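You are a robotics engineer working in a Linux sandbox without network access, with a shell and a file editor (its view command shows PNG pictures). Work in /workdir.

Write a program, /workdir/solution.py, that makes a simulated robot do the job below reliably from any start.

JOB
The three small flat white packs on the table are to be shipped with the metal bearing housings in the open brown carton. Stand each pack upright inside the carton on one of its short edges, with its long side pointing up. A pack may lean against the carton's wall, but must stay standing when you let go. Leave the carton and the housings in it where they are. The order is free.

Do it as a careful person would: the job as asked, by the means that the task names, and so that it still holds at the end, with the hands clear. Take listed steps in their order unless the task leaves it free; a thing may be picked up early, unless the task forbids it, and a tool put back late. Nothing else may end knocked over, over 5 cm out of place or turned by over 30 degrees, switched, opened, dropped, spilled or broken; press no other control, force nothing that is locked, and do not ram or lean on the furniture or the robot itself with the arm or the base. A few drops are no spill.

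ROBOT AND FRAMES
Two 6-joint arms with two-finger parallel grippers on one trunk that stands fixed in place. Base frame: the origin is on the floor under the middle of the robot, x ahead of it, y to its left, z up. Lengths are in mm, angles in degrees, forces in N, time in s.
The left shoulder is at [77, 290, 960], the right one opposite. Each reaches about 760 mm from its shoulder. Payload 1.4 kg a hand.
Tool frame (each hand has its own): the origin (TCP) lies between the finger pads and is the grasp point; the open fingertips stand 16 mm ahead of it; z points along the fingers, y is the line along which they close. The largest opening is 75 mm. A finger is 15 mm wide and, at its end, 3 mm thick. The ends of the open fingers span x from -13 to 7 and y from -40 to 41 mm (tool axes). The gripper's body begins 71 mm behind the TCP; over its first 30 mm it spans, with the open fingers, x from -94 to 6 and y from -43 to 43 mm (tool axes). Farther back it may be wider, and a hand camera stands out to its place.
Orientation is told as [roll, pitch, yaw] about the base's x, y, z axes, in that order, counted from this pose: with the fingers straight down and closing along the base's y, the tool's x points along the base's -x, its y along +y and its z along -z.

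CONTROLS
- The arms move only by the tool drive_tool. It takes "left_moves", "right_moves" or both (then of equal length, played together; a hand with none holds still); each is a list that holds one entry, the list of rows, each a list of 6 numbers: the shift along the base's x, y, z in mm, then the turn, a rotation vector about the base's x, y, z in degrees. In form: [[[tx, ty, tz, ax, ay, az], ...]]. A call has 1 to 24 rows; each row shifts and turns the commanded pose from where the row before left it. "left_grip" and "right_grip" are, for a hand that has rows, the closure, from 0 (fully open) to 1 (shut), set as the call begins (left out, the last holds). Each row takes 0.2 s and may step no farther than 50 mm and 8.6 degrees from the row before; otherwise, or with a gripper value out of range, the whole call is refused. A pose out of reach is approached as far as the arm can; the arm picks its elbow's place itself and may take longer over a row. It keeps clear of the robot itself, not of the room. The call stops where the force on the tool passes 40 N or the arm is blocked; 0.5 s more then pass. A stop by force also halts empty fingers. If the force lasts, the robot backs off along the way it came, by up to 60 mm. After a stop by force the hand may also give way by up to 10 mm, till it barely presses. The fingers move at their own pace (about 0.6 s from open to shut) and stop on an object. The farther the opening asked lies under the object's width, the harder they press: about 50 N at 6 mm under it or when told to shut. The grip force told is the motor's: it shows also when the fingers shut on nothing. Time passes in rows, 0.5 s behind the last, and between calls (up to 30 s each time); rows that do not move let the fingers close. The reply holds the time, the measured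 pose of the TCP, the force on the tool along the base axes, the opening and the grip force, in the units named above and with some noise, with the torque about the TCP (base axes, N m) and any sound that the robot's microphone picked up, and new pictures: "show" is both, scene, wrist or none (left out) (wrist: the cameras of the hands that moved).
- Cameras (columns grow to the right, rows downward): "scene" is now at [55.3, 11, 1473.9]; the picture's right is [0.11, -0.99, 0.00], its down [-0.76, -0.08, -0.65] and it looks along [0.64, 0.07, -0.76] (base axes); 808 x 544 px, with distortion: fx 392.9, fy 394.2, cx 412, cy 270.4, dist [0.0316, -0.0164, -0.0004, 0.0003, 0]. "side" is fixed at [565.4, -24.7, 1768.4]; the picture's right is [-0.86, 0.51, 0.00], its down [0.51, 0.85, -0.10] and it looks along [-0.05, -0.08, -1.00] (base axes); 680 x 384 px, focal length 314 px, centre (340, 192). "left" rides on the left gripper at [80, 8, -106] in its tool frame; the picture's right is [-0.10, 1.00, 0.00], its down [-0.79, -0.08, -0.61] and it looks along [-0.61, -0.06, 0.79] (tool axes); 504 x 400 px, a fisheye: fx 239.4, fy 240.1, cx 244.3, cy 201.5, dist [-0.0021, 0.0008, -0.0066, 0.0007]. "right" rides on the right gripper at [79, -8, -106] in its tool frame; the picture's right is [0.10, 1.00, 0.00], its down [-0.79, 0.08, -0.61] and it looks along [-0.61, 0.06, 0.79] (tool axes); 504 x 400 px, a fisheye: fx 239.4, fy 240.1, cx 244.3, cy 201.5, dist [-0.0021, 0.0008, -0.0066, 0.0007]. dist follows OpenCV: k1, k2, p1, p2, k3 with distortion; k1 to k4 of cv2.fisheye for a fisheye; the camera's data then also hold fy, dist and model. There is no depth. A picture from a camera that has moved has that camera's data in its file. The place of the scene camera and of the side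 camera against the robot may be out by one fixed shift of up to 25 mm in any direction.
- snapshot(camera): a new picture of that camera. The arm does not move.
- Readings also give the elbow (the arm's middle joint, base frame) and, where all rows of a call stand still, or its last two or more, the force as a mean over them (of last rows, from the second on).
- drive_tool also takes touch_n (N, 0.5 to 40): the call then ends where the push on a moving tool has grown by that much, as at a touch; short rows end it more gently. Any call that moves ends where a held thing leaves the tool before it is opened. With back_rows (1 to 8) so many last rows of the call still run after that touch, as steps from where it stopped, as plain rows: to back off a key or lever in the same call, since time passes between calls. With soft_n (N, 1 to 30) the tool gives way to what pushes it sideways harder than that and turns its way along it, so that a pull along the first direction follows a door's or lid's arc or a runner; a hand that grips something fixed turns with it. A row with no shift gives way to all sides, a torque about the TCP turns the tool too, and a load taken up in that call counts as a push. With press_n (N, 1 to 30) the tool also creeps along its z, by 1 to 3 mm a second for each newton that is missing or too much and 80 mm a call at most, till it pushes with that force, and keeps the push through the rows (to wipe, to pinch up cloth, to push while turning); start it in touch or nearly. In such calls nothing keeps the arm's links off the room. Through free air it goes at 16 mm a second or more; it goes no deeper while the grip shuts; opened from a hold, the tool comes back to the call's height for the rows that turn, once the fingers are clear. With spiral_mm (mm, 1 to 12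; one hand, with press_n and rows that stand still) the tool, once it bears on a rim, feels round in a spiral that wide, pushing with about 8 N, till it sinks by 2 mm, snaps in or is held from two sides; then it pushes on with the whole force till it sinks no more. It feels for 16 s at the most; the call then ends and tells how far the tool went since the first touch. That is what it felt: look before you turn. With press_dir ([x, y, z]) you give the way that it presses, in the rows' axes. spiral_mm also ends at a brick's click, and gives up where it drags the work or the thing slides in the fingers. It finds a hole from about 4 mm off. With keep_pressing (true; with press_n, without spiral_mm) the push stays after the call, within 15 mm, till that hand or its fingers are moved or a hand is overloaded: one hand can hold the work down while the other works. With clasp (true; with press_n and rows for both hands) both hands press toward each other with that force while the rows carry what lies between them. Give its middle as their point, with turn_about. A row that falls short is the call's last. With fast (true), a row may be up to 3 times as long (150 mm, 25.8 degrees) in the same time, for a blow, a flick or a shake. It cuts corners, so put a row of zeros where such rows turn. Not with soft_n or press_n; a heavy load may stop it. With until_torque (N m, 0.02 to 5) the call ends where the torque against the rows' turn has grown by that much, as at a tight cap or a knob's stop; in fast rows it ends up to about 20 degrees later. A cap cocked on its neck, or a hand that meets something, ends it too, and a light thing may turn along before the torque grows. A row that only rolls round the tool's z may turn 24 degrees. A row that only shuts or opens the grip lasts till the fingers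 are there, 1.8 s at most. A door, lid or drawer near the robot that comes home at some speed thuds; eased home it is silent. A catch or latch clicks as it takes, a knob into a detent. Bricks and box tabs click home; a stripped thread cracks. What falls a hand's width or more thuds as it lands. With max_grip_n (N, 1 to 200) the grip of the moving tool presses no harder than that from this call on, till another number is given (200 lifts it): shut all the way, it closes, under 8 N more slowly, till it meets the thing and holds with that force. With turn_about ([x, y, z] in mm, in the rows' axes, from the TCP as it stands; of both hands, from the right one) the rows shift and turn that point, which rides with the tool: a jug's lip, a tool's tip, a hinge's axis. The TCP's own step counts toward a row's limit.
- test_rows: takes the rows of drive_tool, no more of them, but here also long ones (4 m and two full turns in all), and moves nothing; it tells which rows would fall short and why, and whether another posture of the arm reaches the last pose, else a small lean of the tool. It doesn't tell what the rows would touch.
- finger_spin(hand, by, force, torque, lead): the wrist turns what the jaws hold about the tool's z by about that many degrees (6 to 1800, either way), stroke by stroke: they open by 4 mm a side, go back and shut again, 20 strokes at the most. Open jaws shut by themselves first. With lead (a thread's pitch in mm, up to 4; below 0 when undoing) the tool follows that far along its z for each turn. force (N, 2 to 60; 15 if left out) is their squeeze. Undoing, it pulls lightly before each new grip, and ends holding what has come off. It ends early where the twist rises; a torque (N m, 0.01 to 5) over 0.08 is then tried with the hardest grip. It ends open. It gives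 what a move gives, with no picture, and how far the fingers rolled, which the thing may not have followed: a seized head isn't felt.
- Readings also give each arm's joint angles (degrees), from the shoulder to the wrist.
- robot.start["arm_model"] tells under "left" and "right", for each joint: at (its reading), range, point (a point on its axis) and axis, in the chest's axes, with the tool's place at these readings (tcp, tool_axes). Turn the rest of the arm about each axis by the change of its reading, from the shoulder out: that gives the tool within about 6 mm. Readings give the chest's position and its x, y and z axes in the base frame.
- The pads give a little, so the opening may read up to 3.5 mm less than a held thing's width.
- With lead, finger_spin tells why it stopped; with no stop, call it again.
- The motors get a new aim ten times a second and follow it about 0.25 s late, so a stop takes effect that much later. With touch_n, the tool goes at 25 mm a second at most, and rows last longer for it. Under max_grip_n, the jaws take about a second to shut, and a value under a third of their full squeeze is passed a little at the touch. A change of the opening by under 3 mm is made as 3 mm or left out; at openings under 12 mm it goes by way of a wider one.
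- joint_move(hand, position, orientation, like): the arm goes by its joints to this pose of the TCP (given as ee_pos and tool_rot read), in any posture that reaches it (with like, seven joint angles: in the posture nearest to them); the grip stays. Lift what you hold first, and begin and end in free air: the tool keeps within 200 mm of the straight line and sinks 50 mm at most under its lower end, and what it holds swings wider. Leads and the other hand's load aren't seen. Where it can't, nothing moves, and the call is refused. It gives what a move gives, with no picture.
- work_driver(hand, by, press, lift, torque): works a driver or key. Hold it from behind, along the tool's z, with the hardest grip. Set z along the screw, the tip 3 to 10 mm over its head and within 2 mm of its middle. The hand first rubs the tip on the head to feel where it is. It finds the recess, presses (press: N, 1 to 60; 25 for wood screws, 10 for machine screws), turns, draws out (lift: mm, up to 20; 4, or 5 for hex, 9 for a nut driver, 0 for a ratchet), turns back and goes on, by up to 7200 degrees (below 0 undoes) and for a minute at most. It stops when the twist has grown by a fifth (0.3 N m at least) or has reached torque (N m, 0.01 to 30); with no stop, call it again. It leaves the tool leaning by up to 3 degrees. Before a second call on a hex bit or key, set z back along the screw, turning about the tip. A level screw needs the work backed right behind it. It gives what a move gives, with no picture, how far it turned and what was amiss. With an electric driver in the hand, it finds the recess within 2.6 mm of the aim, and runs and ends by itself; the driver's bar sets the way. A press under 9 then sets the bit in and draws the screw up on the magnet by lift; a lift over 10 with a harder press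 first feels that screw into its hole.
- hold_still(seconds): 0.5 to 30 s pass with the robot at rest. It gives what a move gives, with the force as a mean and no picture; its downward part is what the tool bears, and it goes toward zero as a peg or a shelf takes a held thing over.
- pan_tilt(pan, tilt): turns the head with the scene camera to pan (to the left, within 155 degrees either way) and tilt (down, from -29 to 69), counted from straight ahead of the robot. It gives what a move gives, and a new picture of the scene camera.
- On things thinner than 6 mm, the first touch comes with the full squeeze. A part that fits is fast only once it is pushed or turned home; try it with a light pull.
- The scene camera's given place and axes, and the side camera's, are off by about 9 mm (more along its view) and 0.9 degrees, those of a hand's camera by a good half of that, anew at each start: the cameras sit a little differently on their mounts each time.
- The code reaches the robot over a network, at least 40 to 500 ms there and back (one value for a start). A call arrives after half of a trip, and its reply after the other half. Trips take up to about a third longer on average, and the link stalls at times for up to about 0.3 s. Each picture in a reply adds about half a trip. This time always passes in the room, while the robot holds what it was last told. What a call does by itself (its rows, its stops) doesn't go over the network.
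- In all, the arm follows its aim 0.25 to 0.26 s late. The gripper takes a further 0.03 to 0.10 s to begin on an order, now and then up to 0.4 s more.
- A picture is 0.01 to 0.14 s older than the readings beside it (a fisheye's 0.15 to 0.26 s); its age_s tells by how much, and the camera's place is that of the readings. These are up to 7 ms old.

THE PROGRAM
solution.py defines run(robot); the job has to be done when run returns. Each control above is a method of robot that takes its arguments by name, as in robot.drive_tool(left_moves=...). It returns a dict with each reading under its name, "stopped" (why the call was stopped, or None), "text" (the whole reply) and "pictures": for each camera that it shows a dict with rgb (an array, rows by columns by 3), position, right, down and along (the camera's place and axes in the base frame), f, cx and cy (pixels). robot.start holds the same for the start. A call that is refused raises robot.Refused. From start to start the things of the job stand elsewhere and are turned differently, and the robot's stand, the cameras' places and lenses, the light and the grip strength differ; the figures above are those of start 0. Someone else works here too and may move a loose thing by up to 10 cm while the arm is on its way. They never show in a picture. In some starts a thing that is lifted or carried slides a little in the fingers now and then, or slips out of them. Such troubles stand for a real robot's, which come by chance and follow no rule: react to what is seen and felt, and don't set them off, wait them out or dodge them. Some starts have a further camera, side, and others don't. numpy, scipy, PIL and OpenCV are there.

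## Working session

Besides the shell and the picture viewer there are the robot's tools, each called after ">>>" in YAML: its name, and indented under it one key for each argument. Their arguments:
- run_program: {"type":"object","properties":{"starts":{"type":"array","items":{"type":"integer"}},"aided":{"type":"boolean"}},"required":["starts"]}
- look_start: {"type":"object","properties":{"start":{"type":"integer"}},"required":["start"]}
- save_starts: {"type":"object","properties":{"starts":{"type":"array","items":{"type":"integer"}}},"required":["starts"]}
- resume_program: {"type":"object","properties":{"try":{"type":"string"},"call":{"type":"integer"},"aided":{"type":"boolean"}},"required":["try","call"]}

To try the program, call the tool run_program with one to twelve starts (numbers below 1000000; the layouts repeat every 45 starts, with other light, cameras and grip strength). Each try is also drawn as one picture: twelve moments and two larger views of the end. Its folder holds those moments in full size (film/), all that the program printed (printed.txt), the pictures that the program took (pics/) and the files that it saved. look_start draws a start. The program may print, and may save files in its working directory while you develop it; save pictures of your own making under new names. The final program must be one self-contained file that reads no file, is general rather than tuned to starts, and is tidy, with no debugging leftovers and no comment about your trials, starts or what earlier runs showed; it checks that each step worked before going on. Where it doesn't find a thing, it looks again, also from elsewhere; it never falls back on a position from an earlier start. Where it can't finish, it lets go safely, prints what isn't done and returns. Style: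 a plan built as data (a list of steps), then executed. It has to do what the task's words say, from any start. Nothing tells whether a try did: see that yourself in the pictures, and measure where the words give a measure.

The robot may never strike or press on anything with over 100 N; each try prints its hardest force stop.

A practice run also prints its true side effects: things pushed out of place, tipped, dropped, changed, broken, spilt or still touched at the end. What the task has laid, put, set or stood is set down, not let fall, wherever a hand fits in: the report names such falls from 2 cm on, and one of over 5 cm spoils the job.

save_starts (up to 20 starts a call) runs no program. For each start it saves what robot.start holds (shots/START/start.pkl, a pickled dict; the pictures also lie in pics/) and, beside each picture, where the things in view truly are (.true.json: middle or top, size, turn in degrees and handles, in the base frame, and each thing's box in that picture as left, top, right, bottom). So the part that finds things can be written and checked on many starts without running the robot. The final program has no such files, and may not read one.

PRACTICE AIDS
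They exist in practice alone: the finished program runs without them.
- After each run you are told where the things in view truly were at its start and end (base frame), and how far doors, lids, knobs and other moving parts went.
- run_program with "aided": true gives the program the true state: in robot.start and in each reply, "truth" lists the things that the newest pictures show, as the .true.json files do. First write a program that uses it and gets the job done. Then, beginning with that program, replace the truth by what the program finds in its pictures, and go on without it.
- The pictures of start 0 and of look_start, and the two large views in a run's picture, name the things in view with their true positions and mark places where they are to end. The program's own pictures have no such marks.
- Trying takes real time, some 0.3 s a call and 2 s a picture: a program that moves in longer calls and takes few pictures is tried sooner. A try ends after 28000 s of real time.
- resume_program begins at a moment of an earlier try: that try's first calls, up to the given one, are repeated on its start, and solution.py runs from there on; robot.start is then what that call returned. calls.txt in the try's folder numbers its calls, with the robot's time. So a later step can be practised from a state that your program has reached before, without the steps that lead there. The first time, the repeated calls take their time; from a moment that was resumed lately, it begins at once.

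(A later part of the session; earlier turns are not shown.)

```bash
cd /workdir && ls && wc -l lib/* && cat mk.sh && cat lib/a_geom.py lib/b_cam.py
```

```text
dev.py
ed.py
exp
feas.py
g1.py
g2.py
g3.py
gam.py
kin0.py
layouts.py
lg.sh
lib
lib_v1
lib_v2
lib_v3
lib_v4
lib_v5
mk.sh
mont.py
pics
runs
shots
showlog.py
sl.py
solution.py
src
start0
summ.py
summ.txt
summ2.py
t1.py
t10.py
t11.py
t12.py
t13.py
t14.py
t15.py
t16.py
t17.py
t18.py
t19.py
t2.py
t20.py
t21.py
t22.py
t23.py
t24.py
t25.py
t26.py
t27.py
t28.py
t29.py
t3.py
t30.py
t31.py
t32.py
t33.py
t34.py
t35.py
t36.py
t37.py
t38.py
t39.py
t4.py
t40.py
t41.py
t42.py
t43.py
t44.py
t45.py
t46.py
t47.py
t48.py
t49.py
t4b.py
t5.py
t50.py
t51.py
t52.py
t53.py
t54.py
t55.py
t56.py
t57.py
t58.py
t6.py
t7.py
t8.py
t9.py
t_card.py
t_ik.py
v
  144 lib/a_geom.py
  158 lib/b_cam.py
  194 lib/c_find.py
   54 lib/d_belief.py
  179 lib/e_arm.py
  150 lib/f_see.py
   92 lib/g_room.py
  311 lib/h_plan.py
  405 lib/i_job.py
  117 lib/j_run.py
 1804 total
#!/bin/bash
cd /workdir; if [ "$1" = final ]; then cat lib/[a-j]_*.py > solution.py; else cat lib/[a-j]_*.py exp/k2.py > solution.py; fi; python -c "import ast;ast.parse(open('solution.py').read())"; wc -l solution.py
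import collections
import contextlib
import functools
import itertools
import math
import types

import cv2
import numpy as np
from scipy.spatial.transform import Rotation

# ----------------------------------------------------------------------------- the things (mm)

TABLE = 750.0                            # height of the table top
PACK = np.array([70.0, 50.0, 16.0])      # a white card on top of a clear blister
CARTON = np.array([224.0, 144.0, 112.0])
RIM = TABLE + CARTON[2]
FLOOR = TABLE + 3.0                      # the carton's floor
WALL = 3.0
HOUSINGS, HOUSING = 6, np.array([50.0, 40.0, 20.0])
PRESS_BACK, PRESS_UP = 475.0, 130.0      # the press overhangs the table so far from its front edge, and so high
CABLE_OUT, CABLE_UP = 90.0, 230.0        # a cable stands out so far from the press, from this height on
PLATE = 11.0                             # height of a housing's base plate over the table

# ----------------------------------------------------------------------------- poses (4 x 4)

X, Y, Z = np.eye(3)


def unit(v):
    return v / np.maximum(np.linalg.norm(v, axis=-1, keepdims=True), 1e-9)


def shift(v):
    v = np.asarray(v, float)
    pose = np.tile(np.eye(4), v.shape[:-1] + (1, 1))
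    pose[..., :3, 3] = v
    return pose


def turn(axis, degrees=1.0):
    v = np.radians(np.asarray(degrees, float))[..., None] * np.asarray(axis, float)
    angle = np.linalg.norm(v, axis=-1)[..., None, None]
    cross = np.zeros(v.shape[:-1] + (4, 4))
    cross[..., [2, 0, 1], [1, 2, 0]], cross[..., [1, 2, 0], [2, 0, 1]] = v, -v
    return np.eye(4) + np.sinc(angle / np.pi) * cross + np.sinc(angle / 2 / np.pi) ** 2 / 2 * cross @ cross


def vector(x, y, z):
    return np.stack(np.broadcast_arrays(x, y, z), -1)


def place(pose):
    return pose[..., :3, 3]


def distance(a, b):
    return np.linalg.norm(place(a) - place(b), axis=-1)


def heading(pose):
    return math.degrees(math.atan2(pose[1, 0], pose[0, 0]))


def carry(pose, points):
    return np.asarray(points, float) @ np.swapaxes(pose[..., :3, :3], -1, -2) + pose[..., None, :3, 3]


def step_between(a, b):
    """Shift and rotation vector, in the base's axes, that lead from pose a to pose b."""
    return np.r_[place(b) - place(a), np.degrees(Rotation.from_matrix(b[:3, :3] @ a[:3, :3].T).as_rotvec())]


def stepped(pose, step):
    out = turn(step[3:]) @ pose
    out[:3, 3] = place(pose) + step[:3]
    return out


def with_slope(function, x, among=None):
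    """A function's value at x and its derivatives there."""
    value = function(x)
    slope = np.zeros((len(value), len(x)))
    for i in range(len(x)) if among is None else among:
        slope[:, i] = (function(x + 0.02 * (np.arange(len(x)) == i)) - value) / 0.02
    return value, slope


def on_table(x, y, yaw, height=0.0):
    return shift(vector(x, y, TABLE + height)) @ turn(Z, yaw)


inv = np.linalg.inv
DOWN = turn(Y, 180)

# ----------------------------------------------------------------------------- the arms' reach

SIDE = {"left": 1.0, "right": -1.0}
OTHER = {"left": "right", "right": "left"}
UPPER_ARM, FOREARM, FOREARM_BEND = 264.0, math.hypot(245.0, 60.0), math.degrees(math.atan2(60.0, 245.0))
WRIST = np.array([-44.0, 0.0, -166.3])   # in the tool's frame
LIMITS = np.array([[-148, -88, 29, -88, 2, -118], [173, 118, 175, 88, 178, 118]])


def shoulder(hand):
    return np.array([60.0, 300.0 * SIDE[hand], 960.0])


def joints(hand, pose):
    """The six joint angles for tool poses; for a pose that is too far, those of the stretched arm."""
    x, z = pose[..., :3, 0], pose[..., :3, 2]
    wrist = place(pose @ shift(WRIST)) - shoulder(hand)
    swing = np.arctan2(wrist[..., 1], wrist[..., 0])
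    c, s = np.cos(swing), np.sin(swing)
    lean = np.arcsin(np.clip(z[..., 1] * c - z[..., 0] * s, -1, 1))
    pitch = np.arctan2(z[..., 0] * c + z[..., 1] * s, -z[..., 2])
    x_out, x_side = x[..., 0] * c + x[..., 1] * s, x[..., 1] * c - x[..., 0] * s
    roll = np.arctan2((x_out * np.sin(pitch) - x[..., 2] * np.cos(pitch)) * np.sin(lean) - x_side * np.cos(lean),
                      -x_out * np.cos(pitch) - x[..., 2] * np.sin(pitch))
    out = np.hypot(wrist[..., 0], wrist[..., 1]) - 20.0 - 74.0 * np.sin(pitch)
    up = wrist[..., 2] + 74.0 * np.cos(pitch)
    span = np.hypot(out, up)
    bend = np.arccos(np.clip((span ** 2 - UPPER_ARM ** 2 - FOREARM ** 2) / (2 * UPPER_ARM * FOREARM), -1, 1))
    q2 = np.degrees(np.arctan2(out, up) - np.arctan2(FOREARM * np.sin(bend), UPPER_ARM + FOREARM * np.cos(bend)))
    q3 = np.degrees(bend) + FOREARM_BEND
    swing, lean, pitch, roll = np.degrees([swing, lean, pitch, roll])
    side = SIDE[hand]
    return np.stack([-side * swing, q2, q3, 180.0 - pitch - q2 - q3, 90 + side * lean, side * roll], -1)


def bearing(hand, pose):
    """The direction in which a place lies from the shoulder."""
    way = place(pose) - shoulder(hand)
    return np.degrees(np.arctan2(way[..., 1], way[..., 0]))


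def tool_pose(hand, q):
    """The tool's pose for joint angles."""
    q1, q2, q3, q4, q5, q6 = np.moveaxis(np.asarray(q, float), -1, 0)
    side = SIDE[hand]
    return (shift(shoulder(hand)) @ turn(Z, -side * q1) @ shift(20 * X) @ turn(Y, q2) @ shift(UPPER_ARM * Z)
            @ turn(Y, q3) @ shift([-60, 0, 245]) @ turn(Y, q4) @ shift(74 * Z) @ turn(X, side * (90 - q5))
            @ turn(Z, -side * q6) @ shift(-WRIST))


# ----------------------------------------------------------------------------- pictures

EDGE_NOISE = 1.5                         # pixels; neighbouring dots of an edge err together


class View:
    """A picture with its lens and the pose that its camera reports."""

    def __init__(self, picture):
        self.rgb = picture["rgb"].astype(np.float32)
        u, _, vt = np.linalg.svd(np.column_stack([picture["right"], picture["down"], picture["along"]]))
        self.pose = shift(picture["position"])
        self.pose[:3, :3] = u @ vt
        self.focal = np.array([picture["f"], picture.get("fy", picture["f"])], float)
        self.centre = np.array([picture["cx"], picture["cy"]], float)
        self.dist = np.array(picture.get("dist", np.zeros(5)), float)
        self.fisheye = picture.get("model") == "fisheye"
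        self.clear = np.ones(self.rgb.shape[:2], np.uint8)
        if self.fisheye:
            rows, columns = np.indices(self.clear.shape)
            self.clear[np.hypot(columns - self.centre[0], rows - self.centre[1]) > 1.03 * self.focal[0]] = 0
        self.clear[:2], self.clear[-2:], self.clear[:, :2], self.clear[:, -2:] = 0, 0, 0, 0
        soft = cv2.GaussianBlur(self.rgb, (0, 0), 0.7)
        self.white = soft.min(2)
        brown = 25 * (np.log(soft[..., 0] + 8) - 1.3 * np.log(soft[..., 2] + 8))
        self.brown = np.minimum(brown, np.percentile(brown[self.clear > 0], 25) + (18 if self.fisheye else 40),
                                dtype=np.float32)
        self.card_layers = (self.white ** 3 / 255 ** 2, self.white)
        self.carton_layers = (self.brown, 0.25 * soft[..., 0] - soft[..., 2])

    def pixels(self, points):
        """Where points given in the camera's own frame show in the picture."""
        k, flat, depth = self.dist, points[..., :2], points[..., 2:]
        if self.fisheye:
            r = np.linalg.norm(flat, axis=-1, keepdims=True) + 1e-9
            t = np.arctan2(r, depth)
            return flat / r * t * np.polyval([k[3], k[2], k[1], k[0], 1], t * t) * self.focal + self.centre
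        x, y = np.moveaxis(np.clip(flat / np.maximum(depth, 1.0), -2, 2), -1, 0)
        r2 = x * x + y * y
        gain = np.polyval([k[4], k[1], k[0], 1], r2)
        return np.stack([x * gain + 2 * k[2] * x * y + k[3] * (r2 + 2 * x * x),
                         y * gain + 2 * k[3] * x * y + k[2] * (r2 + 2 * y * y)], -1) * self.focal + self.centre

    def project(self, points):
        return self.pixels((np.asarray(points, float) - place(self.pose)) @ self.pose[:3, :3])

    def rays(self, pixels):
        """Unit directions, in the base's axes, in which pixels look."""
        want = (np.asarray(pixels, float) - self.centre) / self.focal
        m = want.copy()
        for _ in range(6):
            r = np.linalg.norm(m, axis=-1, keepdims=True) + 1e-9
            v = np.concatenate([m * np.sin(r) / r, np.cos(r)] if self.fisheye else [m, np.ones_like(r)], -1)
            m += want - (self.pixels(100 * v) - self.centre) / self.focal
        return unit(v) @ self.pose[:3, :3].T

    def on_level(self, pixels, height):
        v = self.rays(pixels)
        return place(self.pose) + v * ((height - self.pose[2, 3]) / np.minimum(v[..., 2:], -1e-3))

    def hide(self, points, margin=4):
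        """Takes what a convex body covers out of the usable part of the picture."""
        ahead = points[unit(points - place(self.pose)) @ self.pose[:3, 2] > 0.3]
        if len(ahead):
            hull = cv2.convexHull(np.round(self.project(ahead)).astype(np.int32))
            cv2.fillConvexPoly(self.clear, hull, 0)
            cv2.polylines(self.clear, [hull], True, 0, 2 * margin + 1)


def sample(image, pixels, how=cv2.INTER_LINEAR):
    flat = np.asarray(pixels, np.float32).reshape(-1, 2)
    padded = np.resize(flat, (len(flat) // 1000 + 1, 1000, 2))
    values = cv2.remap(image, padded[..., 0], padded[..., 1], how, borderMode=cv2.BORDER_CONSTANT)
    return values.ravel()[:len(flat)].reshape(np.shape(pixels)[:-1])


def dotted(lines, spacing, inset=2.0):
    """Points along lines, each with the line's direction and the way out of the body that it bounds."""
    dots = []
    for a, b, outward in lines:
        length = np.linalg.norm(b - a)
        dots += [(a + (b - a) * s / length, (b - a) / length, outward)
                 for s in np.linspace(inset, length - inset, max(2, int(length / spacing)))]
    return np.moveaxis(np.array(dots), 1, 0)


def card_edges(spacing=3.0):
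    half, top = PACK / 2, PACK[2] / 2 * Z
    return dotted([(top + s * half * a - half * b, top + s * half * a + half * b, s * a)
                   for a, b in ((X, Y), (Y, X)) for s in (1, -1)], spacing)


def box_outline(half, eye, spacing):
    """The edges that bound a box about the origin as it is seen from the eye."""
    lines = []
    for (a, b, c), s, t in itertools.product(((X, Y, Z), (Y, Z, X), (Z, X, Y)), (1, -1), (1, -1)):
        sees_a, sees_b = s * eye @ a > half @ a, t * eye @ b > half @ b
        if sees_a != sees_b:
            middle = half * (s * a + t * b)
            lines.append((middle - half * c, middle + half * c, t * b if sees_a else s * a))
    return dotted(lines, spacing)


def edge_pixels(view, poses, edges):
    """For poses in the camera's frame: where a body's edge dots show, and the ways along and out of the edges."""
    points, along, outward = edges
    at = view.pixels(carry(poses, points))
    tangent = unit(view.pixels(carry(poses, points + along)) - at)
    normal = tangent[..., ::-1] * [1, -1]
    return at, tangent, normal * np.sign(((view.pixels(carry(poses, points + outward)) - at) * normal).sum(-1))[..., None]


def edge_contrast(view, poses, edges, width=1.5):
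    """How clearly, from -1 to 1, a light body at each of the poses stands out along its edges."""
    at, _, normal = edge_pixels(view, inv(view.pose) @ poses, edges)
    light = np.log(view.white + 10)
    fall = sample(light, at - width * normal) - sample(light, at + width * normal)
    return (np.tanh(4 * fall) * sample(view.clear, at, cv2.INTER_NEAREST)).mean(-1)


Fit = collections.namedtuple("Fit", "pose miss share")


def fit_edges(view, layers, edges, guess, doubt, reaches):
    """Moves a body's pose, in the camera's frame, till its edges lie where the picture falls off outward.

    The first of `layers` picks the edge and the second places it. `doubt` is the covariance of the
    step from `guess` to the true pose. The result holds the pose, a function that weighs any pose
    against the edges found, and the share of the outline that fits."""
    points = edges[0]
    dots, firmness, step = np.arange(len(points)), inv(doubt), np.zeros(6)
    for far in reaches:
        at, tangent, normal = edge_pixels(view, stepped(guess, step), edges)
        offsets = np.arange(-far - 1, far + 1.01, 0.5)
        line = at[:, None] + offsets[:, None] * normal[:, None]
        profiles = [sum(sample(layer, line + k * tangent[:, None]) for k in (-1, 0, 1)) / 3 for layer in layers]
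        merit, fall = [profile[:, :-2] - profile[:, 2:] for profile in profiles]
        usable = sample(view.clear, line, cv2.INTER_NEAREST) > 0
        i = (merit * usable[:, :-2] * usable[:, 2:])[:, 1:-1].argmax(1) + 1
        for way in (1, 1, 1, -1, -1):
            i = np.clip(i + way * (fall[dots, i + way] > fall[dots, i]), 1, fall.shape[1] - 2)
        before, peak, after = fall[dots, i - 1], fall[dots, i], fall[dots, i + 1]
        found = offsets[i + 1] + np.clip((before - after) / np.minimum(before - 2 * peak + after, -1e-3), -2, 2) / 4
        visible = usable[:, len(offsets) // 2]
        good = visible & usable[dots, i] & usable[dots, i + 2] & (peak > 2.0)

        def miss(pose):
            return ((view.pixels(carry(pose, points)) - at) * normal).sum(1) - found

        for _ in range(4):
            r, slope = with_slope(lambda s: miss(stepped(guess, s)), step)
            weight = good / (1 + (r / max(0.6, far / 5)) ** 2) / EDGE_NOISE ** 2
            step = step - np.linalg.solve(slope.T * weight @ slope + firmness, slope.T * weight @ r + firmness @ step)
    pose = stepped(guess, step)
    fits = good & (abs(miss(pose)) < 1.3)
    return Fit(pose, lambda pose: miss(pose) * fits / EDGE_NOISE, fits.sum() / max(visible.sum(), 0.3 * len(dots)))
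```

```bash
cd /workdir && cat lib/c_find.py lib/d_belief.py
```

```text
# ----------------------------------------------------------------------------- finding the things


def finger_points(opening, side):
    """Corners of one finger in the tool's frame."""
    corners = [(7, 0, 16), (7, 3, 16), (-8, 0, 16), (-8, 3, 16), (7, 0, -64), (7, 25, -47), (7, 25, -64),
               (-62, 0, -36), (-93, 0, -47), (-93, 25, -47), (-93, 25, -64), (-93, 0, -64)]
    return (np.array(corners, float) + opening / 2 * Y) * [1, side, 1]


def filled(points, steps=5):
    """The points with further ones between them, so that a lens bends their hull."""
    share = np.linspace(0, 1, steps)[:, None, None, None]
    return (points[:, None] * share + points[None] * (1 - share)).reshape(-1, 3)


def box_corners(half):
    return np.array(list(itertools.product((-1, 1), repeat=3))) * half


def hide_gripper(view, tool, opening):
    for side in (1, -1):
        view.hide(carry(tool, filled(finger_points(opening, side))))
    view.hide(carry(tool, filled(box_corners([50, 55, 35]) + [-44, 0, -81])))


def carton_middle(carton):
    return carton @ shift(CARTON[2] / 2 * Z)


def carton_outline(view, carton, spacing):
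    return box_outline(CARTON / 2, place(inv(carton_middle(carton)) @ view.pose), spacing)


def search_carton(view, near, radius, yaws, step=7.0):
    """The pose within `radius` of `near` at which the carton's outline fits the picture best."""
    grid = np.arange(-radius, radius + 1, step)
    moves = np.array([(x, y, 0) for x in grid for y in grid if math.hypot(x, y) <= radius])
    best = (-np.inf, None)
    for yaw in yaws:
        guess = on_table(*near[:2], yaw)
        points, _, outward = carton_outline(view, guess, 14.0)
        at = carry(carton_middle(guess), points)[None] + moves[:, None]
        across = step * outward @ guess[:3, :3].T
        inside, outside = view.project(at - across), view.project(at + across)
        usable = sample(view.clear, inside, cv2.INTER_NEAREST) * sample(view.clear, outside, cv2.INTER_NEAREST)
        contrast = np.clip(sample(view.brown, inside) - sample(view.brown, outside), -20, 20)
        score = (contrast * usable).sum(1) / np.maximum(usable.sum(1), 0.6 * len(points))
        if score.max() > best[0]:
            best = (score.max(), shift(moves[score.argmax()]) @ guess)
    return best


def find_fingertip(view, behind, tool, opening, side):
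    """A fingertip's place in the tool's frame and the pixel at which it shows, or None.

    `behind` is the same view with the fingers out of the way."""
    wedge = (np.array([(7, 0, 16), (7, 2.5, 16), (-8, 0, 16), (-30, 0, -6), (7, 10, -12)]) + opening / 2 * Y)
    wedge[:, 1] *= side
    at = view.project(carry(tool, wedge))
    size, search = 23, 24
    column, row = np.round(at[0]).astype(int) - [size // 2, size // 3]
    shape = np.zeros((8 * size, 8 * size), np.float32)
    cv2.fillConvexPoly(shape, cv2.convexHull(np.round((at - [column, row] + 0.5) * 8).astype(np.int32)), 1.0)
    shape = cv2.GaussianBlur(cv2.resize(shape, (size, size), interpolation=cv2.INTER_AREA), (0, 0), 1.0)
    window = np.s_[row - search:row + search + size, column - search:column + search + size]
    cover = np.clip(3.0 * (behind.white[window] - view.white[window]) / (behind.white[window] + 15), 0, 1)
    match = cv2.resize(cv2.matchTemplate(cover, shape, cv2.TM_CCOEFF_NORMED), None, fx=5, fy=5,
                       interpolation=cv2.INTER_CUBIC)
    _, quality, _, best = cv2.minMaxLoc(match)
    return (wedge[0], at[0] + (np.array(best) - 2) / 5 - search) if quality > 0.75 else None


def find_cards(view):
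    """Poses of the packs that lie flat in a picture, the likeliest first."""
    found = []
    for level in range(235, 55, -12):
        bright = ((view.white > level) & (view.clear > 0)).astype(np.uint8)
        for contour in cv2.findContours(bright, cv2.RETR_LIST, cv2.CHAIN_APPROX_NONE)[0]:
            if not 80 < cv2.contourArea(contour) < 40000 or view.rays(contour[::8, 0])[:, 2].max() > -0.15:
                continue
            rim = view.on_level(contour[:, 0], TABLE + PACK[2])[:, :2].astype(np.float32)
            middle, sides, yaw = cv2.minAreaRect(rim)
            error = max(*abs(np.sort(sides) / PACK[1::-1] - 1), 1 - cv2.contourArea(rim) / max(np.prod(sides), 1))
            if error < 0.24:
                found.append((error, on_table(*middle, yaw + 90 * (sides[0] < sides[1]), PACK[2] / 2)))
    cards = []
    for _, card in sorted(found, key=lambda f: f[0]):
        if all(distance(card, other) > 35 for other in cards):
            cards.append(card)
    return cards



def blobs(mask, least):
    """The outlines of a mask's patches, the largest first."""
    mask = cv2.morphologyEx(mask.astype(np.uint8), cv2.MORPH_CLOSE, np.ones((5, 5), np.uint8))
    contours = cv2.findContours(mask, cv2.RETR_EXTERNAL, cv2.CHAIN_APPROX_NONE)[0]
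    return [c[:, 0] for c in sorted(contours, key=cv2.contourArea, reverse=True) if cv2.contourArea(c) > least]


def within_reach(point):
    return point[0] > 120 and math.hypot(*point[:2]) < 950


def find_carton(view):
    """The carton's pose, from the brown patch that its outline fits best, or None."""
    red, green, blue = np.moveaxis(cv2.GaussianBlur(view.rgb, (0, 0), 1.2), -1, 0)
    brown = (red > 1.15 * green + 2) & (green > 1.2 * blue + 1) & (red < 3 * green)
    middles = [view.on_level(cv2.minAreaRect(blob)[0], TABLE + CARTON[2] / 2) for blob in blobs(brown, 200)]
    found = [search_carton(view, middle, 84, np.arange(0, 180, 6)) for middle in middles[:4] if within_reach(middle)]
    score, carton = max(found, key=lambda f: f[0], default=(0, None))
    return carton if score > 5 else None


def find_rolls(view):
    """Places and radii of the yellow rolls of tape."""
    red, green, blue = np.moveaxis(view.rgb, -1, 0)
    yellow = (np.minimum(red, green) - blue > 35) & (green > 2 * blue) & (red < 1.5 * green) & (view.clear > 0)
    circles = [cv2.minAreaRect(view.on_level(blob, TABLE + 30)[:, :2].astype(np.float32)) for blob in blobs(yellow, 150)]
    return [(middle, np.clip(min(sides) / 2, 48, 70)) for middle, sides, _ in circles
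            if within_reach(middle) and max(sides) > 70]


def find_housings(view, carton):
    """Middles of the housings about their common one, which is the carton's; none unless all of them show."""
    half = (CARTON[:2] / 2 - WALL).astype(int)
    points = vector(*np.mgrid[-half[0]:half[0] + 1, -half[1]:half[1] + 1], PLATE)
    light = np.log(sample(cv2.GaussianBlur(view.rgb.mean(2), (0, 0), 0.7), view.project(carry(carton, points))) + 5)
    shown = shows(view, view.pose, carton, carry(carton, points.reshape(-1, 3))).reshape(light.shape)
    x, y = abs(np.mgrid[-30:31, -25:26]) - HOUSING[:2, None, None] / 2
    inner, outer = [((low < np.maximum(x, y)) & (np.maximum(x, y) <= high)) * 1.0 for low, high in ((-5, -1), (0, 4))]

    def ring_sum(image, ring):
        return cv2.filter2D(image * 1.0, -1, ring, borderType=cv2.BORDER_CONSTANT) / ring.sum()

    seen = [ring_sum(shown, ring) for ring in (inner, outer)]
    score = ring_sum(light * shown, inner) / (seen[0] + 1e-6) - ring_sum(light * shown, outer) / (seen[1] + 1e-6)
    score *= np.minimum(*seen) > 0.7
    peaks = (score > 0.3) & (score >= cv2.dilate(score, np.ones((71, 61), np.uint8)))
    middles = points[peaks][:, :2]
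    return middles - middles.mean(0) if len(middles) == HOUSINGS else []


def shows(view, cameras, carton, points):
    """Which points show from each camera pose: clear of the gripper, and not behind the carton's walls."""
    pixels = view.pixels(carry(inv(cameras), points))
    points, eye = carry(inv(carton), points), place(inv(carton) @ cameras)[..., None, :]
    at_rim = points + (eye - points) * (CARTON[2] - points[:, 2:]) / (eye[..., 2:] - points[:, 2:])
    inside = [(abs(p[..., :2]) < CARTON[:2] / 2 - WALL + 0.5).all(-1) for p in (points, at_rim)]
    return (sample(view.clear, pixels, cv2.INTER_NEAREST) > 0) & (inside[0] == inside[1])


class Table:
    """The table top: what lies between the things on it, and the even patch of that tint around them."""

    def __init__(self, view, things):
        self.outline = np.zeros((0, 2), np.float32)
        self.include(things)
        points = vector(*np.mgrid[100:950:5, -850:750:5], TABLE)
        pixels = view.project(points)
        soft = np.log(cv2.GaussianBlur(view.rgb, (0, 0), 0.8) + 10)
        light, tint = sample(soft[..., 1], pixels), sample(soft[..., 1] - soft[..., 2], pixels)
        even = cv2.morphologyEx(light, cv2.MORPH_GRADIENT, np.ones((3, 3), np.uint8)) < 0.11
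        even &= sample(view.clear, pixels, cv2.INTER_NEAREST) > 0
        near = even & (self.margin(shift(points)) > 0)
        tint = cv2.blur(tint, (3, 3))
        even &= abs(tint - np.median(tint[near] if near.any() else 0)) < 0.04
        patches = cv2.connectedComponents(cv2.erode(even.astype(np.uint8), np.ones((3, 3), np.uint8)))[1]
        touching = np.nonzero(np.bincount(patches[near], minlength=1)[1:] > 25)[0] + 1
        self.include(points[np.isin(patches, touching)])

    def include(self, points):
        """Adds points that are known to be on the table, and all between them."""
        self.outline = cv2.convexHull(np.vstack([self.outline, np.asarray(points)[:, :2]]).astype(np.float32))[:, 0]

    def press_face(self, things):
        """The foot of the press's front, with x pointing into the press; None if the table's edges are unclear."""
        sides = np.roll(self.outline, -1, 0) - self.outline
        yaws = np.degrees(np.arctan2(sides[:, 1], sides[:, 0]))
        agreeing = (abs((yaws[:, None] - yaws + 45) % 90 - 45) < 4) * np.linalg.norm(sides, axis=1)
        best, faces = agreeing[agreeing.sum(1).argmax()], []
        for yaw in yaws[best.argmax()] % 90 + np.array([-90, 0]):
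            corners = carry(inv(on_table(0, 0, yaw)), vector(*self.outline.T, TABLE))
            face = on_table(0, 0, yaw) @ shift((corners[:, 0].min() + PRESS_BACK) * X)
            if best.sum() > 800 and carry(inv(face), things)[:, 0].max() < 35:
                faces.append((np.ptp(corners[:, 1]) - 2 * abs(yaw), face))
        return max(faces, key=lambda f: f[0], default=(0, None))[1]

    def margin(self, poses):
        """How far places lie within the table's edge."""
        inward = unit(np.roll(self.outline, -1, 0) - self.outline)[:, ::-1] * [-1, 1]
        return ((place(poses)[..., None, :2] - self.outline) * inward).sum(-1).min(-1)

# ----------------------------------------------------------------------------- what is known, and how well

WOBBLE = np.array([1.5, 1.5, 1.5, 0.3, 0.3, 0.3])
MID_POSTURE = np.array([25.0, 35.0, 70.0, 40.0, 90.0, 0.0])


class Belief:
    """A Kalman filter over the errors of both arms and their cameras and the places of things on the table."""

    def __init__(self):
        self.mean, self.cover, self.slots = np.zeros(0), np.zeros((0, 0)), {}

    def start(self, name, value, spread):
        if name not in self.slots:
            self.slots[name] = len(self.mean) + np.arange(len(spread))
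            self.mean, self.cover = np.pad(self.mean, (0, len(spread))), np.pad(self.cover, (0, len(spread)))
        self.fade(name, 0.0, spread)
        self.mean[self.slots[name]] = value

    def fade(self, name, keep, spread):
        i = self.slots[name]
        self.mean[i] *= keep
        self.cover[i] *= keep
        self.cover[:, i] *= keep
        self.cover[i, i] += (1 - keep ** 2) * np.square(spread)

    def loosen(self, name, spread):
        self.cover[self.slots[name], self.slots[name]] += np.square(spread)

    def of(self, name, state=None):
        return (self.mean if state is None else state)[self.slots[name]]

    def among(self, names):
        return np.concatenate([self.slots[name] for name in names])

    def doubt(self, pose_of, names):
        """A pose that follows from the state, with its covariance."""
        pose = pose_of(self.mean)
        slope = with_slope(lambda state: step_between(pose, pose_of(state)), self.mean, self.among(names))[1]
        return pose, slope @ self.cover @ slope.T

    def observe(self, miss, names, limit=np.inf):
        """Takes in residuals of unit noise, unless they would strain the state by more than `limit`."""
        state, firmness = self.mean, inv(self.cover)
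        for _ in range(3):
            r, slope = with_slope(miss, state, self.among(names))
            cover = inv(firmness + slope.T @ slope)
            state = state - cover @ (slope.T @ r + firmness @ (state - self.mean))
        if (state - self.mean) @ firmness @ (state - self.mean) > limit:
            return False
        self.mean, self.cover = state, (cover + cover.T) / 2
        return True
```

```bash
cd /workdir && cat lib/e_arm.py lib/f_see.py lib/g_room.py
```

```text
# ----------------------------------------------------------------------------- the arms and the head

STICTION = np.array([0.24, 0.5, 0.36, 0.34, 0.36, 0.3])   # degrees by which a joint stays behind its command


class Trouble(Exception):
    """A step did not go as it should."""


def row_share(step):
    """How many full rows a step takes."""
    return max(np.linalg.norm(step[:3]) / 48, np.linalg.norm(step[3:]) / 8.3)


class Arm:
    """Moves one hand. Poses are true ones, save for `read` and `aim`, which are in the motors' terms."""

    def __init__(self, robot, hand, belief):
        self.robot, self.hand, self.belief = robot, hand, belief
        self.take(robot.start)
        self.aim = self.read
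        self.held = None                 # the held pack's pose in the tool's frame
        self.squeeze = 200.0             # the hardest that the fingers may press
        self.way_out = []                # poses that lead back into free air
        self.setbacks = []               # tool poses at which a step has failed
        self.oriented = self.knows_tips = False
        self.view = View(robot.start["pictures"][hand])
        self.lens = inv(self.read) @ self.view.pose
        self.errors = [(hand, name) for name in ("offsets", "gains", "wobble", "mount")]
        for name, spread in zip(self.errors, ([2.5] * 6, [0.015] * 6, WOBBLE, [4, 4, 8, 0.5, 0.5, 0.5])):
            belief.start(name, 0.0, spread)

    def take(self, reply):
        self.read = shift(reply[self.hand + "_ee_pos"])
        self.read[:3, :3] = Rotation.from_euler("xyz", reply[self.hand + "_tool_rot"], degrees=True).as_matrix()
        self.read = self.read @ DOWN
        self.opening = reply[self.hand + "_gripper_width"]
        self.force = np.array(reply[self.hand + "_contact_force"])
        self.reply = reply

    def fail(self, how, pose=None):
        """Notes the pose as one to keep away from, and ends the step."""
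        self.setbacks.append(self.tool() if pose is None else pose)
        raise Trouble(f"the {self.hand} hand {how}")

    def angles(self, pose):
        return joints(self.hand, pose)

    def joint_errors(self, q, state=None):
        offsets, gains = (self.belief.of(name, state) for name in self.errors[:2])
        return offsets + gains * (q - MID_POSTURE)

    def reach(self, poses):
        """By how many degrees the joints stay within their limits."""
        q = self.angles(poses)
        q = q - self.joint_errors(q) * (q[..., 2:3] > FOREARM_BEND + 1)
        return np.minimum(q - LIMITS[0], LIMITS[1] - q).min(-1)

    def tool(self, state=None):
        """Where the tool truly is."""
        q = self.angles(self.read)
        told, true = tool_pose(self.hand, [q, q + self.joint_errors(q, state)])
        return stepped(true @ inv(told) @ self.read, self.belief.of(self.errors[2], state))

    def mount(self, state=None):
        """The camera's pose in the tool's frame."""
        return self.lens @ stepped(np.eye(4), self.belief.of(self.errors[3], state))

    def camera(self, state=None):
        return self.tool(state) @ self.mount(state)

    def angles_for(self, pose):
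        """The joints' readings at which the tool is truly at a pose."""
        q = self.angles(stepped(pose, -self.belief.of(self.errors[2])))
        return q - self.joint_errors(q - self.joint_errors(q))

    def drive(self, aims, pace=1.0, rest=1, grip=None):
        """Leads the commanded pose through `aims`."""
        rows = []
        for aim in aims:
            step = step_between(self.aim, aim)
            count = max(1, math.ceil(row_share(step) / pace))
            rows += [(step / count).tolist()] * count
            self.aim = aim
        rows += [[0.0] * 6] * rest
        options = {"max_grip_n": self.squeeze} | ({} if grip is None else {self.hand + "_grip": grip})
        for i in range(0, len(rows), 24):
            before = self.read
            try:
                reply = self.robot.drive_tool(**{self.hand + "_moves": [rows[i:i + 24]]}, **options)
            except self.robot.Refused as refusal:
                self.anchor()
                self.fail(f"was refused a move: {refusal}")
            self.take(reply)
            self.belief.fade(self.errors[2], math.exp(-row_share(step_between(before, self.read)) / 5), WOBBLE)
            cut_short = reply["stopped"] or "out of reach" in reply["text"]
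            slipped = self.held is not None and ("left the tool" in reply["text"] or self.opening < PACK[1] - 8)
            if cut_short or slipped:
                self.anchor()
            if slipped:
                self.held = None
                raise Trouble("the pack slipped out of the fingers")
            if reply["stopped"]:
                self.fail(f"was stopped: {reply['stopped']}")
            if cut_short:
                return

    def anchor(self):
        """Sets the commanded pose to the present one."""
        self.aim = self.read
        position, orientation, like = (self.reply[self.hand + key] for key in ("_ee_pos", "_tool_rot", "_joint angles"))
        with contextlib.suppress(self.robot.Refused):
            self.take(self.robot.joint_move(hand=self.hand, position=position, orientation=orientation, like=like))

    def glide(self, *poses, pace=0.5):
        """Goes straight through the poses, with each joint's command leading it by what it sticks."""
        q = self.angles(self.read)
        lead, aims = self.angles(self.aim) - q, []
        for goal in map(self.angles_for, poses):
            way = np.sign(goal - q) * (abs(goal - q) > 0.04)
            lead = np.where(way == 0, lead, way * np.clip(way * lead, STICTION, 3 * STICTION))
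            aims.append(tool_pose(self.hand, goal + lead))
            q = goal
        self.drive(aims, pace)

    def swing(self, *poses):
        """Goes through the poses with all joints turning evenly in between."""
        aims, last, pace = [], self.aim, 1.0 if self.held is None else 0.7
        for goal in map(self.angles_for, poses):
            start = self.angles(last)
            way = tool_pose(self.hand, np.linspace(start, goal + STICTION * np.sign(goal - start), 120))
            for pose, following in zip(way[:-1], way[1:]):
                if row_share(step_between(last, following)) > 0.98 * pace:
                    aims.append(pose)
                    last = pose
            last = way[-1]
            aims += [last, last]
        self.drive(aims, rest=0)

    def settle(self, pose, within=1.3, tries=3):
        """Corrects the tool's pose, and tells how far off it stays."""
        for _ in range(tries):
            step = step_between(self.tool(), pose)
            if max(np.linalg.norm(step[:3]), np.linalg.norm(step[3:])) < within:
                break
            self.glide(stepped(self.tool(), 0.85 * step))
        return distance(self.tool(), pose)

    def open_to(self, opening):
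        self.held, self.squeeze = None, 200.0
        if abs(opening - self.opening) > 2:
            self.drive([], rest=4, grip=1 - opening / 75)

    def look(self):
        self.view = View(self.robot.snapshot(camera=self.hand)["pictures"][self.hand])
        self.view.pose = self.camera()
        hide_gripper(self.view, self.tool(), self.opening)
        return self.view


class Head:
    """The scene camera, with the error of its given pose."""

    def __init__(self, robot, belief):
        self.robot, self.belief, self.errors, self.held = robot, belief, ["head"], None
        belief.start("head", 0.0, [15.0] * 3 + [0.8] * 3)
        self.told = View(robot.start["pictures"]["scene"]).pose

    def camera(self, state=None):
        return stepped(self.told, self.belief.of("head", state))

    def look(self, pan=None, tilt=None):
        reply = self.robot.snapshot(camera="scene") if pan is None else self.robot.pan_tilt(pan=pan, tilt=tilt)
        view = View(reply["pictures"]["scene"])
        self.told = view.pose
        view.pose = self.camera()
        return view

# ----------------------------------------------------------------------------- measuring with a hand's camera


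def carton_pose(belief, state=None):
    return on_table(*belief.of("carton", state))


def pack_pose(belief, state=None):
    return on_table(*belief.of("pack", state), PACK[2] / 2)


def measure(arm, view, name, body_of, layers, edges, starts, least):
    """Fits a body's edges from each start, and takes the best fit into the belief if it is good enough."""
    def seen(state):
        return inv(arm.camera(state)) @ body_of(state)

    names = arm.errors + [name]
    doubt = arm.belief.doubt(seen, names)[1] + np.diag(np.square([0.5] * 3 + [0.1] * 3))
    fit = max((fit_edges(view, layers, edges, inv(view.pose) @ start, doubt, reaches) for start, reaches in starts),
              key=lambda fit: fit.share)
    taken = fit.share >= least and arm.belief.observe(lambda state: fit.miss(seen(state)), names, 100)
    view.pose = arm.camera()
    return fit.share if taken else 0.0


def search(score_of, *grids):
    """The best values on a grid, refined on a finer one about them, and their score."""
    best = None
    for _ in range(2):
        values = np.array(np.meshgrid(*grids)).reshape(len(grids), -1)
        scores = score_of(*values)
        best = values[:, scores.argmax()]
        grids = [value + (grid[1] - grid[0]) * np.linspace(-2, 2, 5) / 3 for value, grid in zip(best, grids)]
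    return best, scores.max()


def see_carton(arm, view, radius=0.0):
    """Measures the carton's outline, after a search of the given radius for it."""
    if arm.held is not None:
        view.hide(carry(arm.tool() @ arm.held, box_corners(PACK / 2)))
    carton = carton_pose(arm.belief)
    starts = [(carton_middle(carton), (6, 4, 3))]
    if radius:
        yaws = heading(carton) + np.linspace(-1, 1, 9) * radius / 4
        carton = search_carton(view, place(carton), radius, yaws)[1]
        starts = [(carton_middle(carton), reaches) for reaches in ((14, 10, 6, 4, 3), (7, 7, 5, 4, 3))]
    return measure(arm, view, "carton", lambda state: carton_middle(carton_pose(arm.belief, state)),
                   view.carton_layers, carton_outline(view, carton, 5.0), starts, 0.7 if radius else 0.6)


def see_fingertips(arm):
    """Learns where the camera sits against the fingertips, from a picture with them shut and one with them open."""
    arm.open_to(15)
    behind = arm.look()
    arm.open_to(75)
    view = arm.look()
    found = [find_fingertip(view, behind, arm.tool(), arm.opening, side) for side in (1, -1)]
    if any(tip is None for tip in found):
        return False
    tips, pixels = map(np.array, zip(*found))
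    return arm.belief.observe(lambda state: (view.pixels(carry(inv(arm.mount(state)), tips)) - pixels).ravel() / 0.8,
                              arm.errors[3:], 25)


def see_pack(arm, view, radius):
    """Measures the pack that is being worked on; it may have moved by up to `radius`, and be partly hidden."""
    def score_of(x, y, yaw):
        return edge_contrast(view, pack @ shift(vector(x, y, 0)) @ turn(Z, yaw), card_edges(8.0), 4.0)

    belief = arm.belief
    pack = pack_pose(belief)
    cards = [card for card in find_cards(view) if distance(card, pack) < radius]
    if not cards:
        grid = np.arange(-1, 1.01, 1 / 12) * min(radius, 48)
        (x, y, yaw), score = search(score_of, grid, grid, range(-12, 13, 4))
        cards = [pack @ shift([x, y, 0]) @ turn(Z, yaw)] if score > 0.45 else [pack]
    card = min(cards, key=lambda card: distance(card, pack))
    yaw = heading(pack) + (heading(card) - heading(pack) + 90) % 180 - 90
    if distance(card, pack) > 5 or abs(yaw - heading(pack)) > 6:
        belief.start("pack", [*place(card)[:2], yaw], [20, 20, 10])
    belief.loosen("pack", [0.7, 0.7, 0.7])
    return measure(arm, view, "pack", lambda state: pack_pose(belief, state), view.card_layers, card_edges(),
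                   [(pack_pose(belief), (7, 5, 3, 3))], 0.55)


PAD = shift(10 * Z)                      # where the pads pinch the pack, in the tool's frame
PINCH = np.array([-23.0, 0.0, 3.0])      # and in the pack's own frame, in which x runs on to its foot
HEEL, TOE = shift([35, 0, -8]), shift([35, 0, 8])


def held_at(swing, slide=(0, 0, 0)):
    """A held pack's pose in the tool's frame, with its foot swung that far off the tool's z, away from the camera."""
    return PAD @ turn(Y, -90 - swing) @ shift(slide - PINCH)


def swing_of(held):
    return math.degrees(math.atan2(-held[0, 0], held[2, 0]))


def swung(held, degrees):
    """A held pack's pose in the tool's frame after it has turned between the pads, toward the camera."""
    return PAD @ turn(Y, degrees) @ inv(PAD) @ held


def brass_match(view, packs):
    """How well, from -1 to 1, the picture's yellow matches the two brass parts in a pack's blister."""
    soft = np.log(cv2.GaussianBlur(view.rgb, (0, 0), 0.7) + 8)
    x, y = np.mgrid[-31:32:2, -12:13:4].reshape(2, -1)
    want = np.clip(1.15 - np.hypot((abs(x) - 13.5) / 10, y / 7.8), 0, 0.3)
    seen = sample(soft[..., :2].mean(2) - soft[..., 2], view.project(carry(packs, vector(x, y, -2))))
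    return unit(seen - seen.mean(-1, keepdims=True)) @ unit(want - want.mean())


def see_held(arm, view):
    """The pose in the tool's frame of a pack that hangs with its blister toward the camera, or None."""
    def score_of(swing, along, aside, across):
        packs = arm.tool() @ held_at(swing, vector(along, aside, across))
        surprise = ((swing - swing_of(arm.held)) / 200) ** 2 + (across / 8) ** 2
        return brass_match(view, packs) + 0.25 * edge_contrast(view, packs, edges) - surprise

    edges = card_edges(5.0)
    edges = edges[:, edges[2, :, 0] >= 0]
    (swing, *slide), score = search(score_of, range(-46, 25, 3), range(-9, 21, 2), (-3, 0, 3), (-1.5, 0, 1.5))
    return held_at(swing, slide) if score > 0.6 else None


def wall_frame(carton, wall, along):
    """A place at the inner foot of one of the four walls; x points into the carton."""
    depth = np.where(wall % 2, CARTON[1], CARTON[0]) / 2 - WALL
    return carton @ turn(Z, 90 * wall) @ shift(vector(-depth, along, FLOOR - TABLE))


def standing_pose(carton, slot, out=4.0):
    """A pack on its short edge, with its top that far off a wall. Its foot is in the narrow gap along the wall."""
    foot = np.minimum(out, 4.0)
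    lean = np.degrees(np.arcsin((out - foot) / PACK[0]))
    return wall_frame(carton, slot.wall, slot.along) @ shift(vector(foot + PACK[2], 0, 0)) @ turn(Y, 90 + lean) @ inv(TOE)


def see_standing(view, carton, slot):
    """How far along the wall a pack stands from its slot and how far its top is off the wall, or None."""
    def score_of(aside, out, twist):
        packs = standing_pose(carton, slot, out) @ turn(X, twist) @ shift(vector(0, aside, 0))
        return edge_contrast(view, packs, edges)

    edges = box_outline(PACK / 2, place(inv(standing_pose(carton, slot, 12)) @ view.pose), 3.0)
    edges = edges[:, edges[0, :, 0] < -10]
    (aside, out, _), score = search(score_of, range(-26, 27, 2), range(-6, 45, 2), (-6, 0, 6))
    return (aside, out) if score > 0.8 else None


# ----------------------------------------------------------------------------- room for the hand

Block = collections.namedtuple("Block", "pose half rounding shell", defaults=(0.0, 0.0))


@functools.lru_cache
def hand_spheres(opening):
    """Centres and radii of spheres that cover the edges of the fingers, the gripper, its camera and the wrist."""
    corners = finger_points(opening, 1)
    edges = {(0, 4): 17, (1, 5): 14, (2, 7): 6, (3, 9): 9, (7, 8): 3, (9, 10): 2, (5, 9): 7, (6, 10): 7, (1, 3): 2}
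    finger = np.concatenate([np.linspace(corners[a], corners[b], count) for (a, b), count in edges.items()])
    parts = [(finger, 0), (finger * [1, -1, 1], 0), (np.linspace((-94, -43, -64), (-94, 43, -64), 5), 0),
             (np.array(list(itertools.product((-94, -44, 6), (-43, 0, 43), (-76, -101)))), 0),
             (np.linspace((-44, 0, -100), (-44, 0, -170), 4), 35), (np.linspace((0, 0, -116), (70, 0, -116), 5), 12),
             (np.array([(84, -6, -115), (84, 6, -115)]), 16), (np.array([(-44, 0, -205), (-44, 0, -240)]), 42)]
    return np.concatenate([p for p, _ in parts]), np.concatenate([np.full(len(p), float(r)) for p, r in parts])


def gap(poses, points, block):
    """Distance from a block of points that ride on the poses. A block may be rounded, or a shell with no top."""
    x, y, z = np.moveaxis(abs(carry(inv(block.pose) @ poses, points)) - block.half, -1, 0)
    flat = np.hypot(np.maximum(x, 0), np.maximum(y, 0)) + np.minimum(np.maximum(x, y), 0) - block.rounding
    if block.shell:
        flat = abs(flat + block.shell / 2) - block.shell / 2
    return np.hypot(np.maximum(flat, 0), np.maximum(z, 0)) + np.minimum(np.maximum(flat, z), 0)


def room(tools, opening, blocks):
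    """The least distance to the blocks from the hand and from the motor ahead of the wrist, for each tool pose."""
    centres, radii = hand_spheres(round(opening))
    motors = shift(carry(tools, [WRIST])[..., 0, :] + 60 * np.cross(tools[..., :3, 2], Y))
    return np.min([np.minimum((gap(tools, centres, block) - radii).min(-1), gap(motors, [0 * X], block)[..., 0] - 40)
                   for block in blocks], axis=0)


PACK_POINTS = np.array(list(itertools.product(np.linspace(-1, 1, 7), (-1, 0, 1), (-1, 1)))) * PACK / 2


def pack_room(packs, blocks):
    return np.min([gap(packs, PACK_POINTS, block).min(-1) for block in blocks], axis=0)


def pack_block(pack):
    return Block(pack, PACK / 2)


def carton_block(carton, shell=0.0):
    return Block(carton_middle(carton), CARTON / 2, 0.0, shell)


def press_blocks(face):
    """The press's body, its cable, and the space under it in which its legs stand."""
    half = np.array([400, 1000, 400])
    return [] if face is None else [Block(face @ shift([back + 400, 0, up + 400]), half)
                                    for back, up in ((0, PRESS_UP), (-CABLE_OUT, CABLE_UP), (35, 0))]


TABLE_BLOCK = Block(shift([0, 0, TABLE / 2]), np.array([2000, 2000, TABLE / 2]))
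TRUNK = [Block(shift(800 * Z), np.array([170, 560, 72])), Block(shift(1100 * Z), 400 * Z, 60),
         *(Block(shift(shoulder(hand)), 80 * Z, 75) for hand in SIDE)]


class Choices(types.SimpleNamespace):
    """Candidates for a move: one array for each of its measures."""

    def __getitem__(self, which):
        return Choices(**{name: values[which] for name, values in vars(self).items()})

    def __len__(self):
        return len(next(iter(vars(self).values())))

    def times(self, **ranges):
        """Each candidate with every combination of further measures."""
        which, *grids = np.meshgrid(np.arange(len(self)), *ranges.values(), indexing="ij")
        return Choices(**{**vars(self[which.ravel()]), **{name: grid.ravel() for name, grid in zip(ranges, grids)}})

    def cheapest_of(self, group, count=1):
        """The cheapest few in each group."""
        order = np.lexsort((self.cost, group))
        return self[order[np.arange(len(order)) - np.searchsorted(group[order], group[order]) < count]]

    def in_order(self):
        return [types.SimpleNamespace(**vars(self[i])) for i in np.argsort(self.cost)]

    def cheapest(self):
        return self[[self.cost.argmin()]].in_order()[0] if len(self) else None


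def choices(**ranges):
    return Choices(cost=np.zeros(1)).times(**ranges)
```

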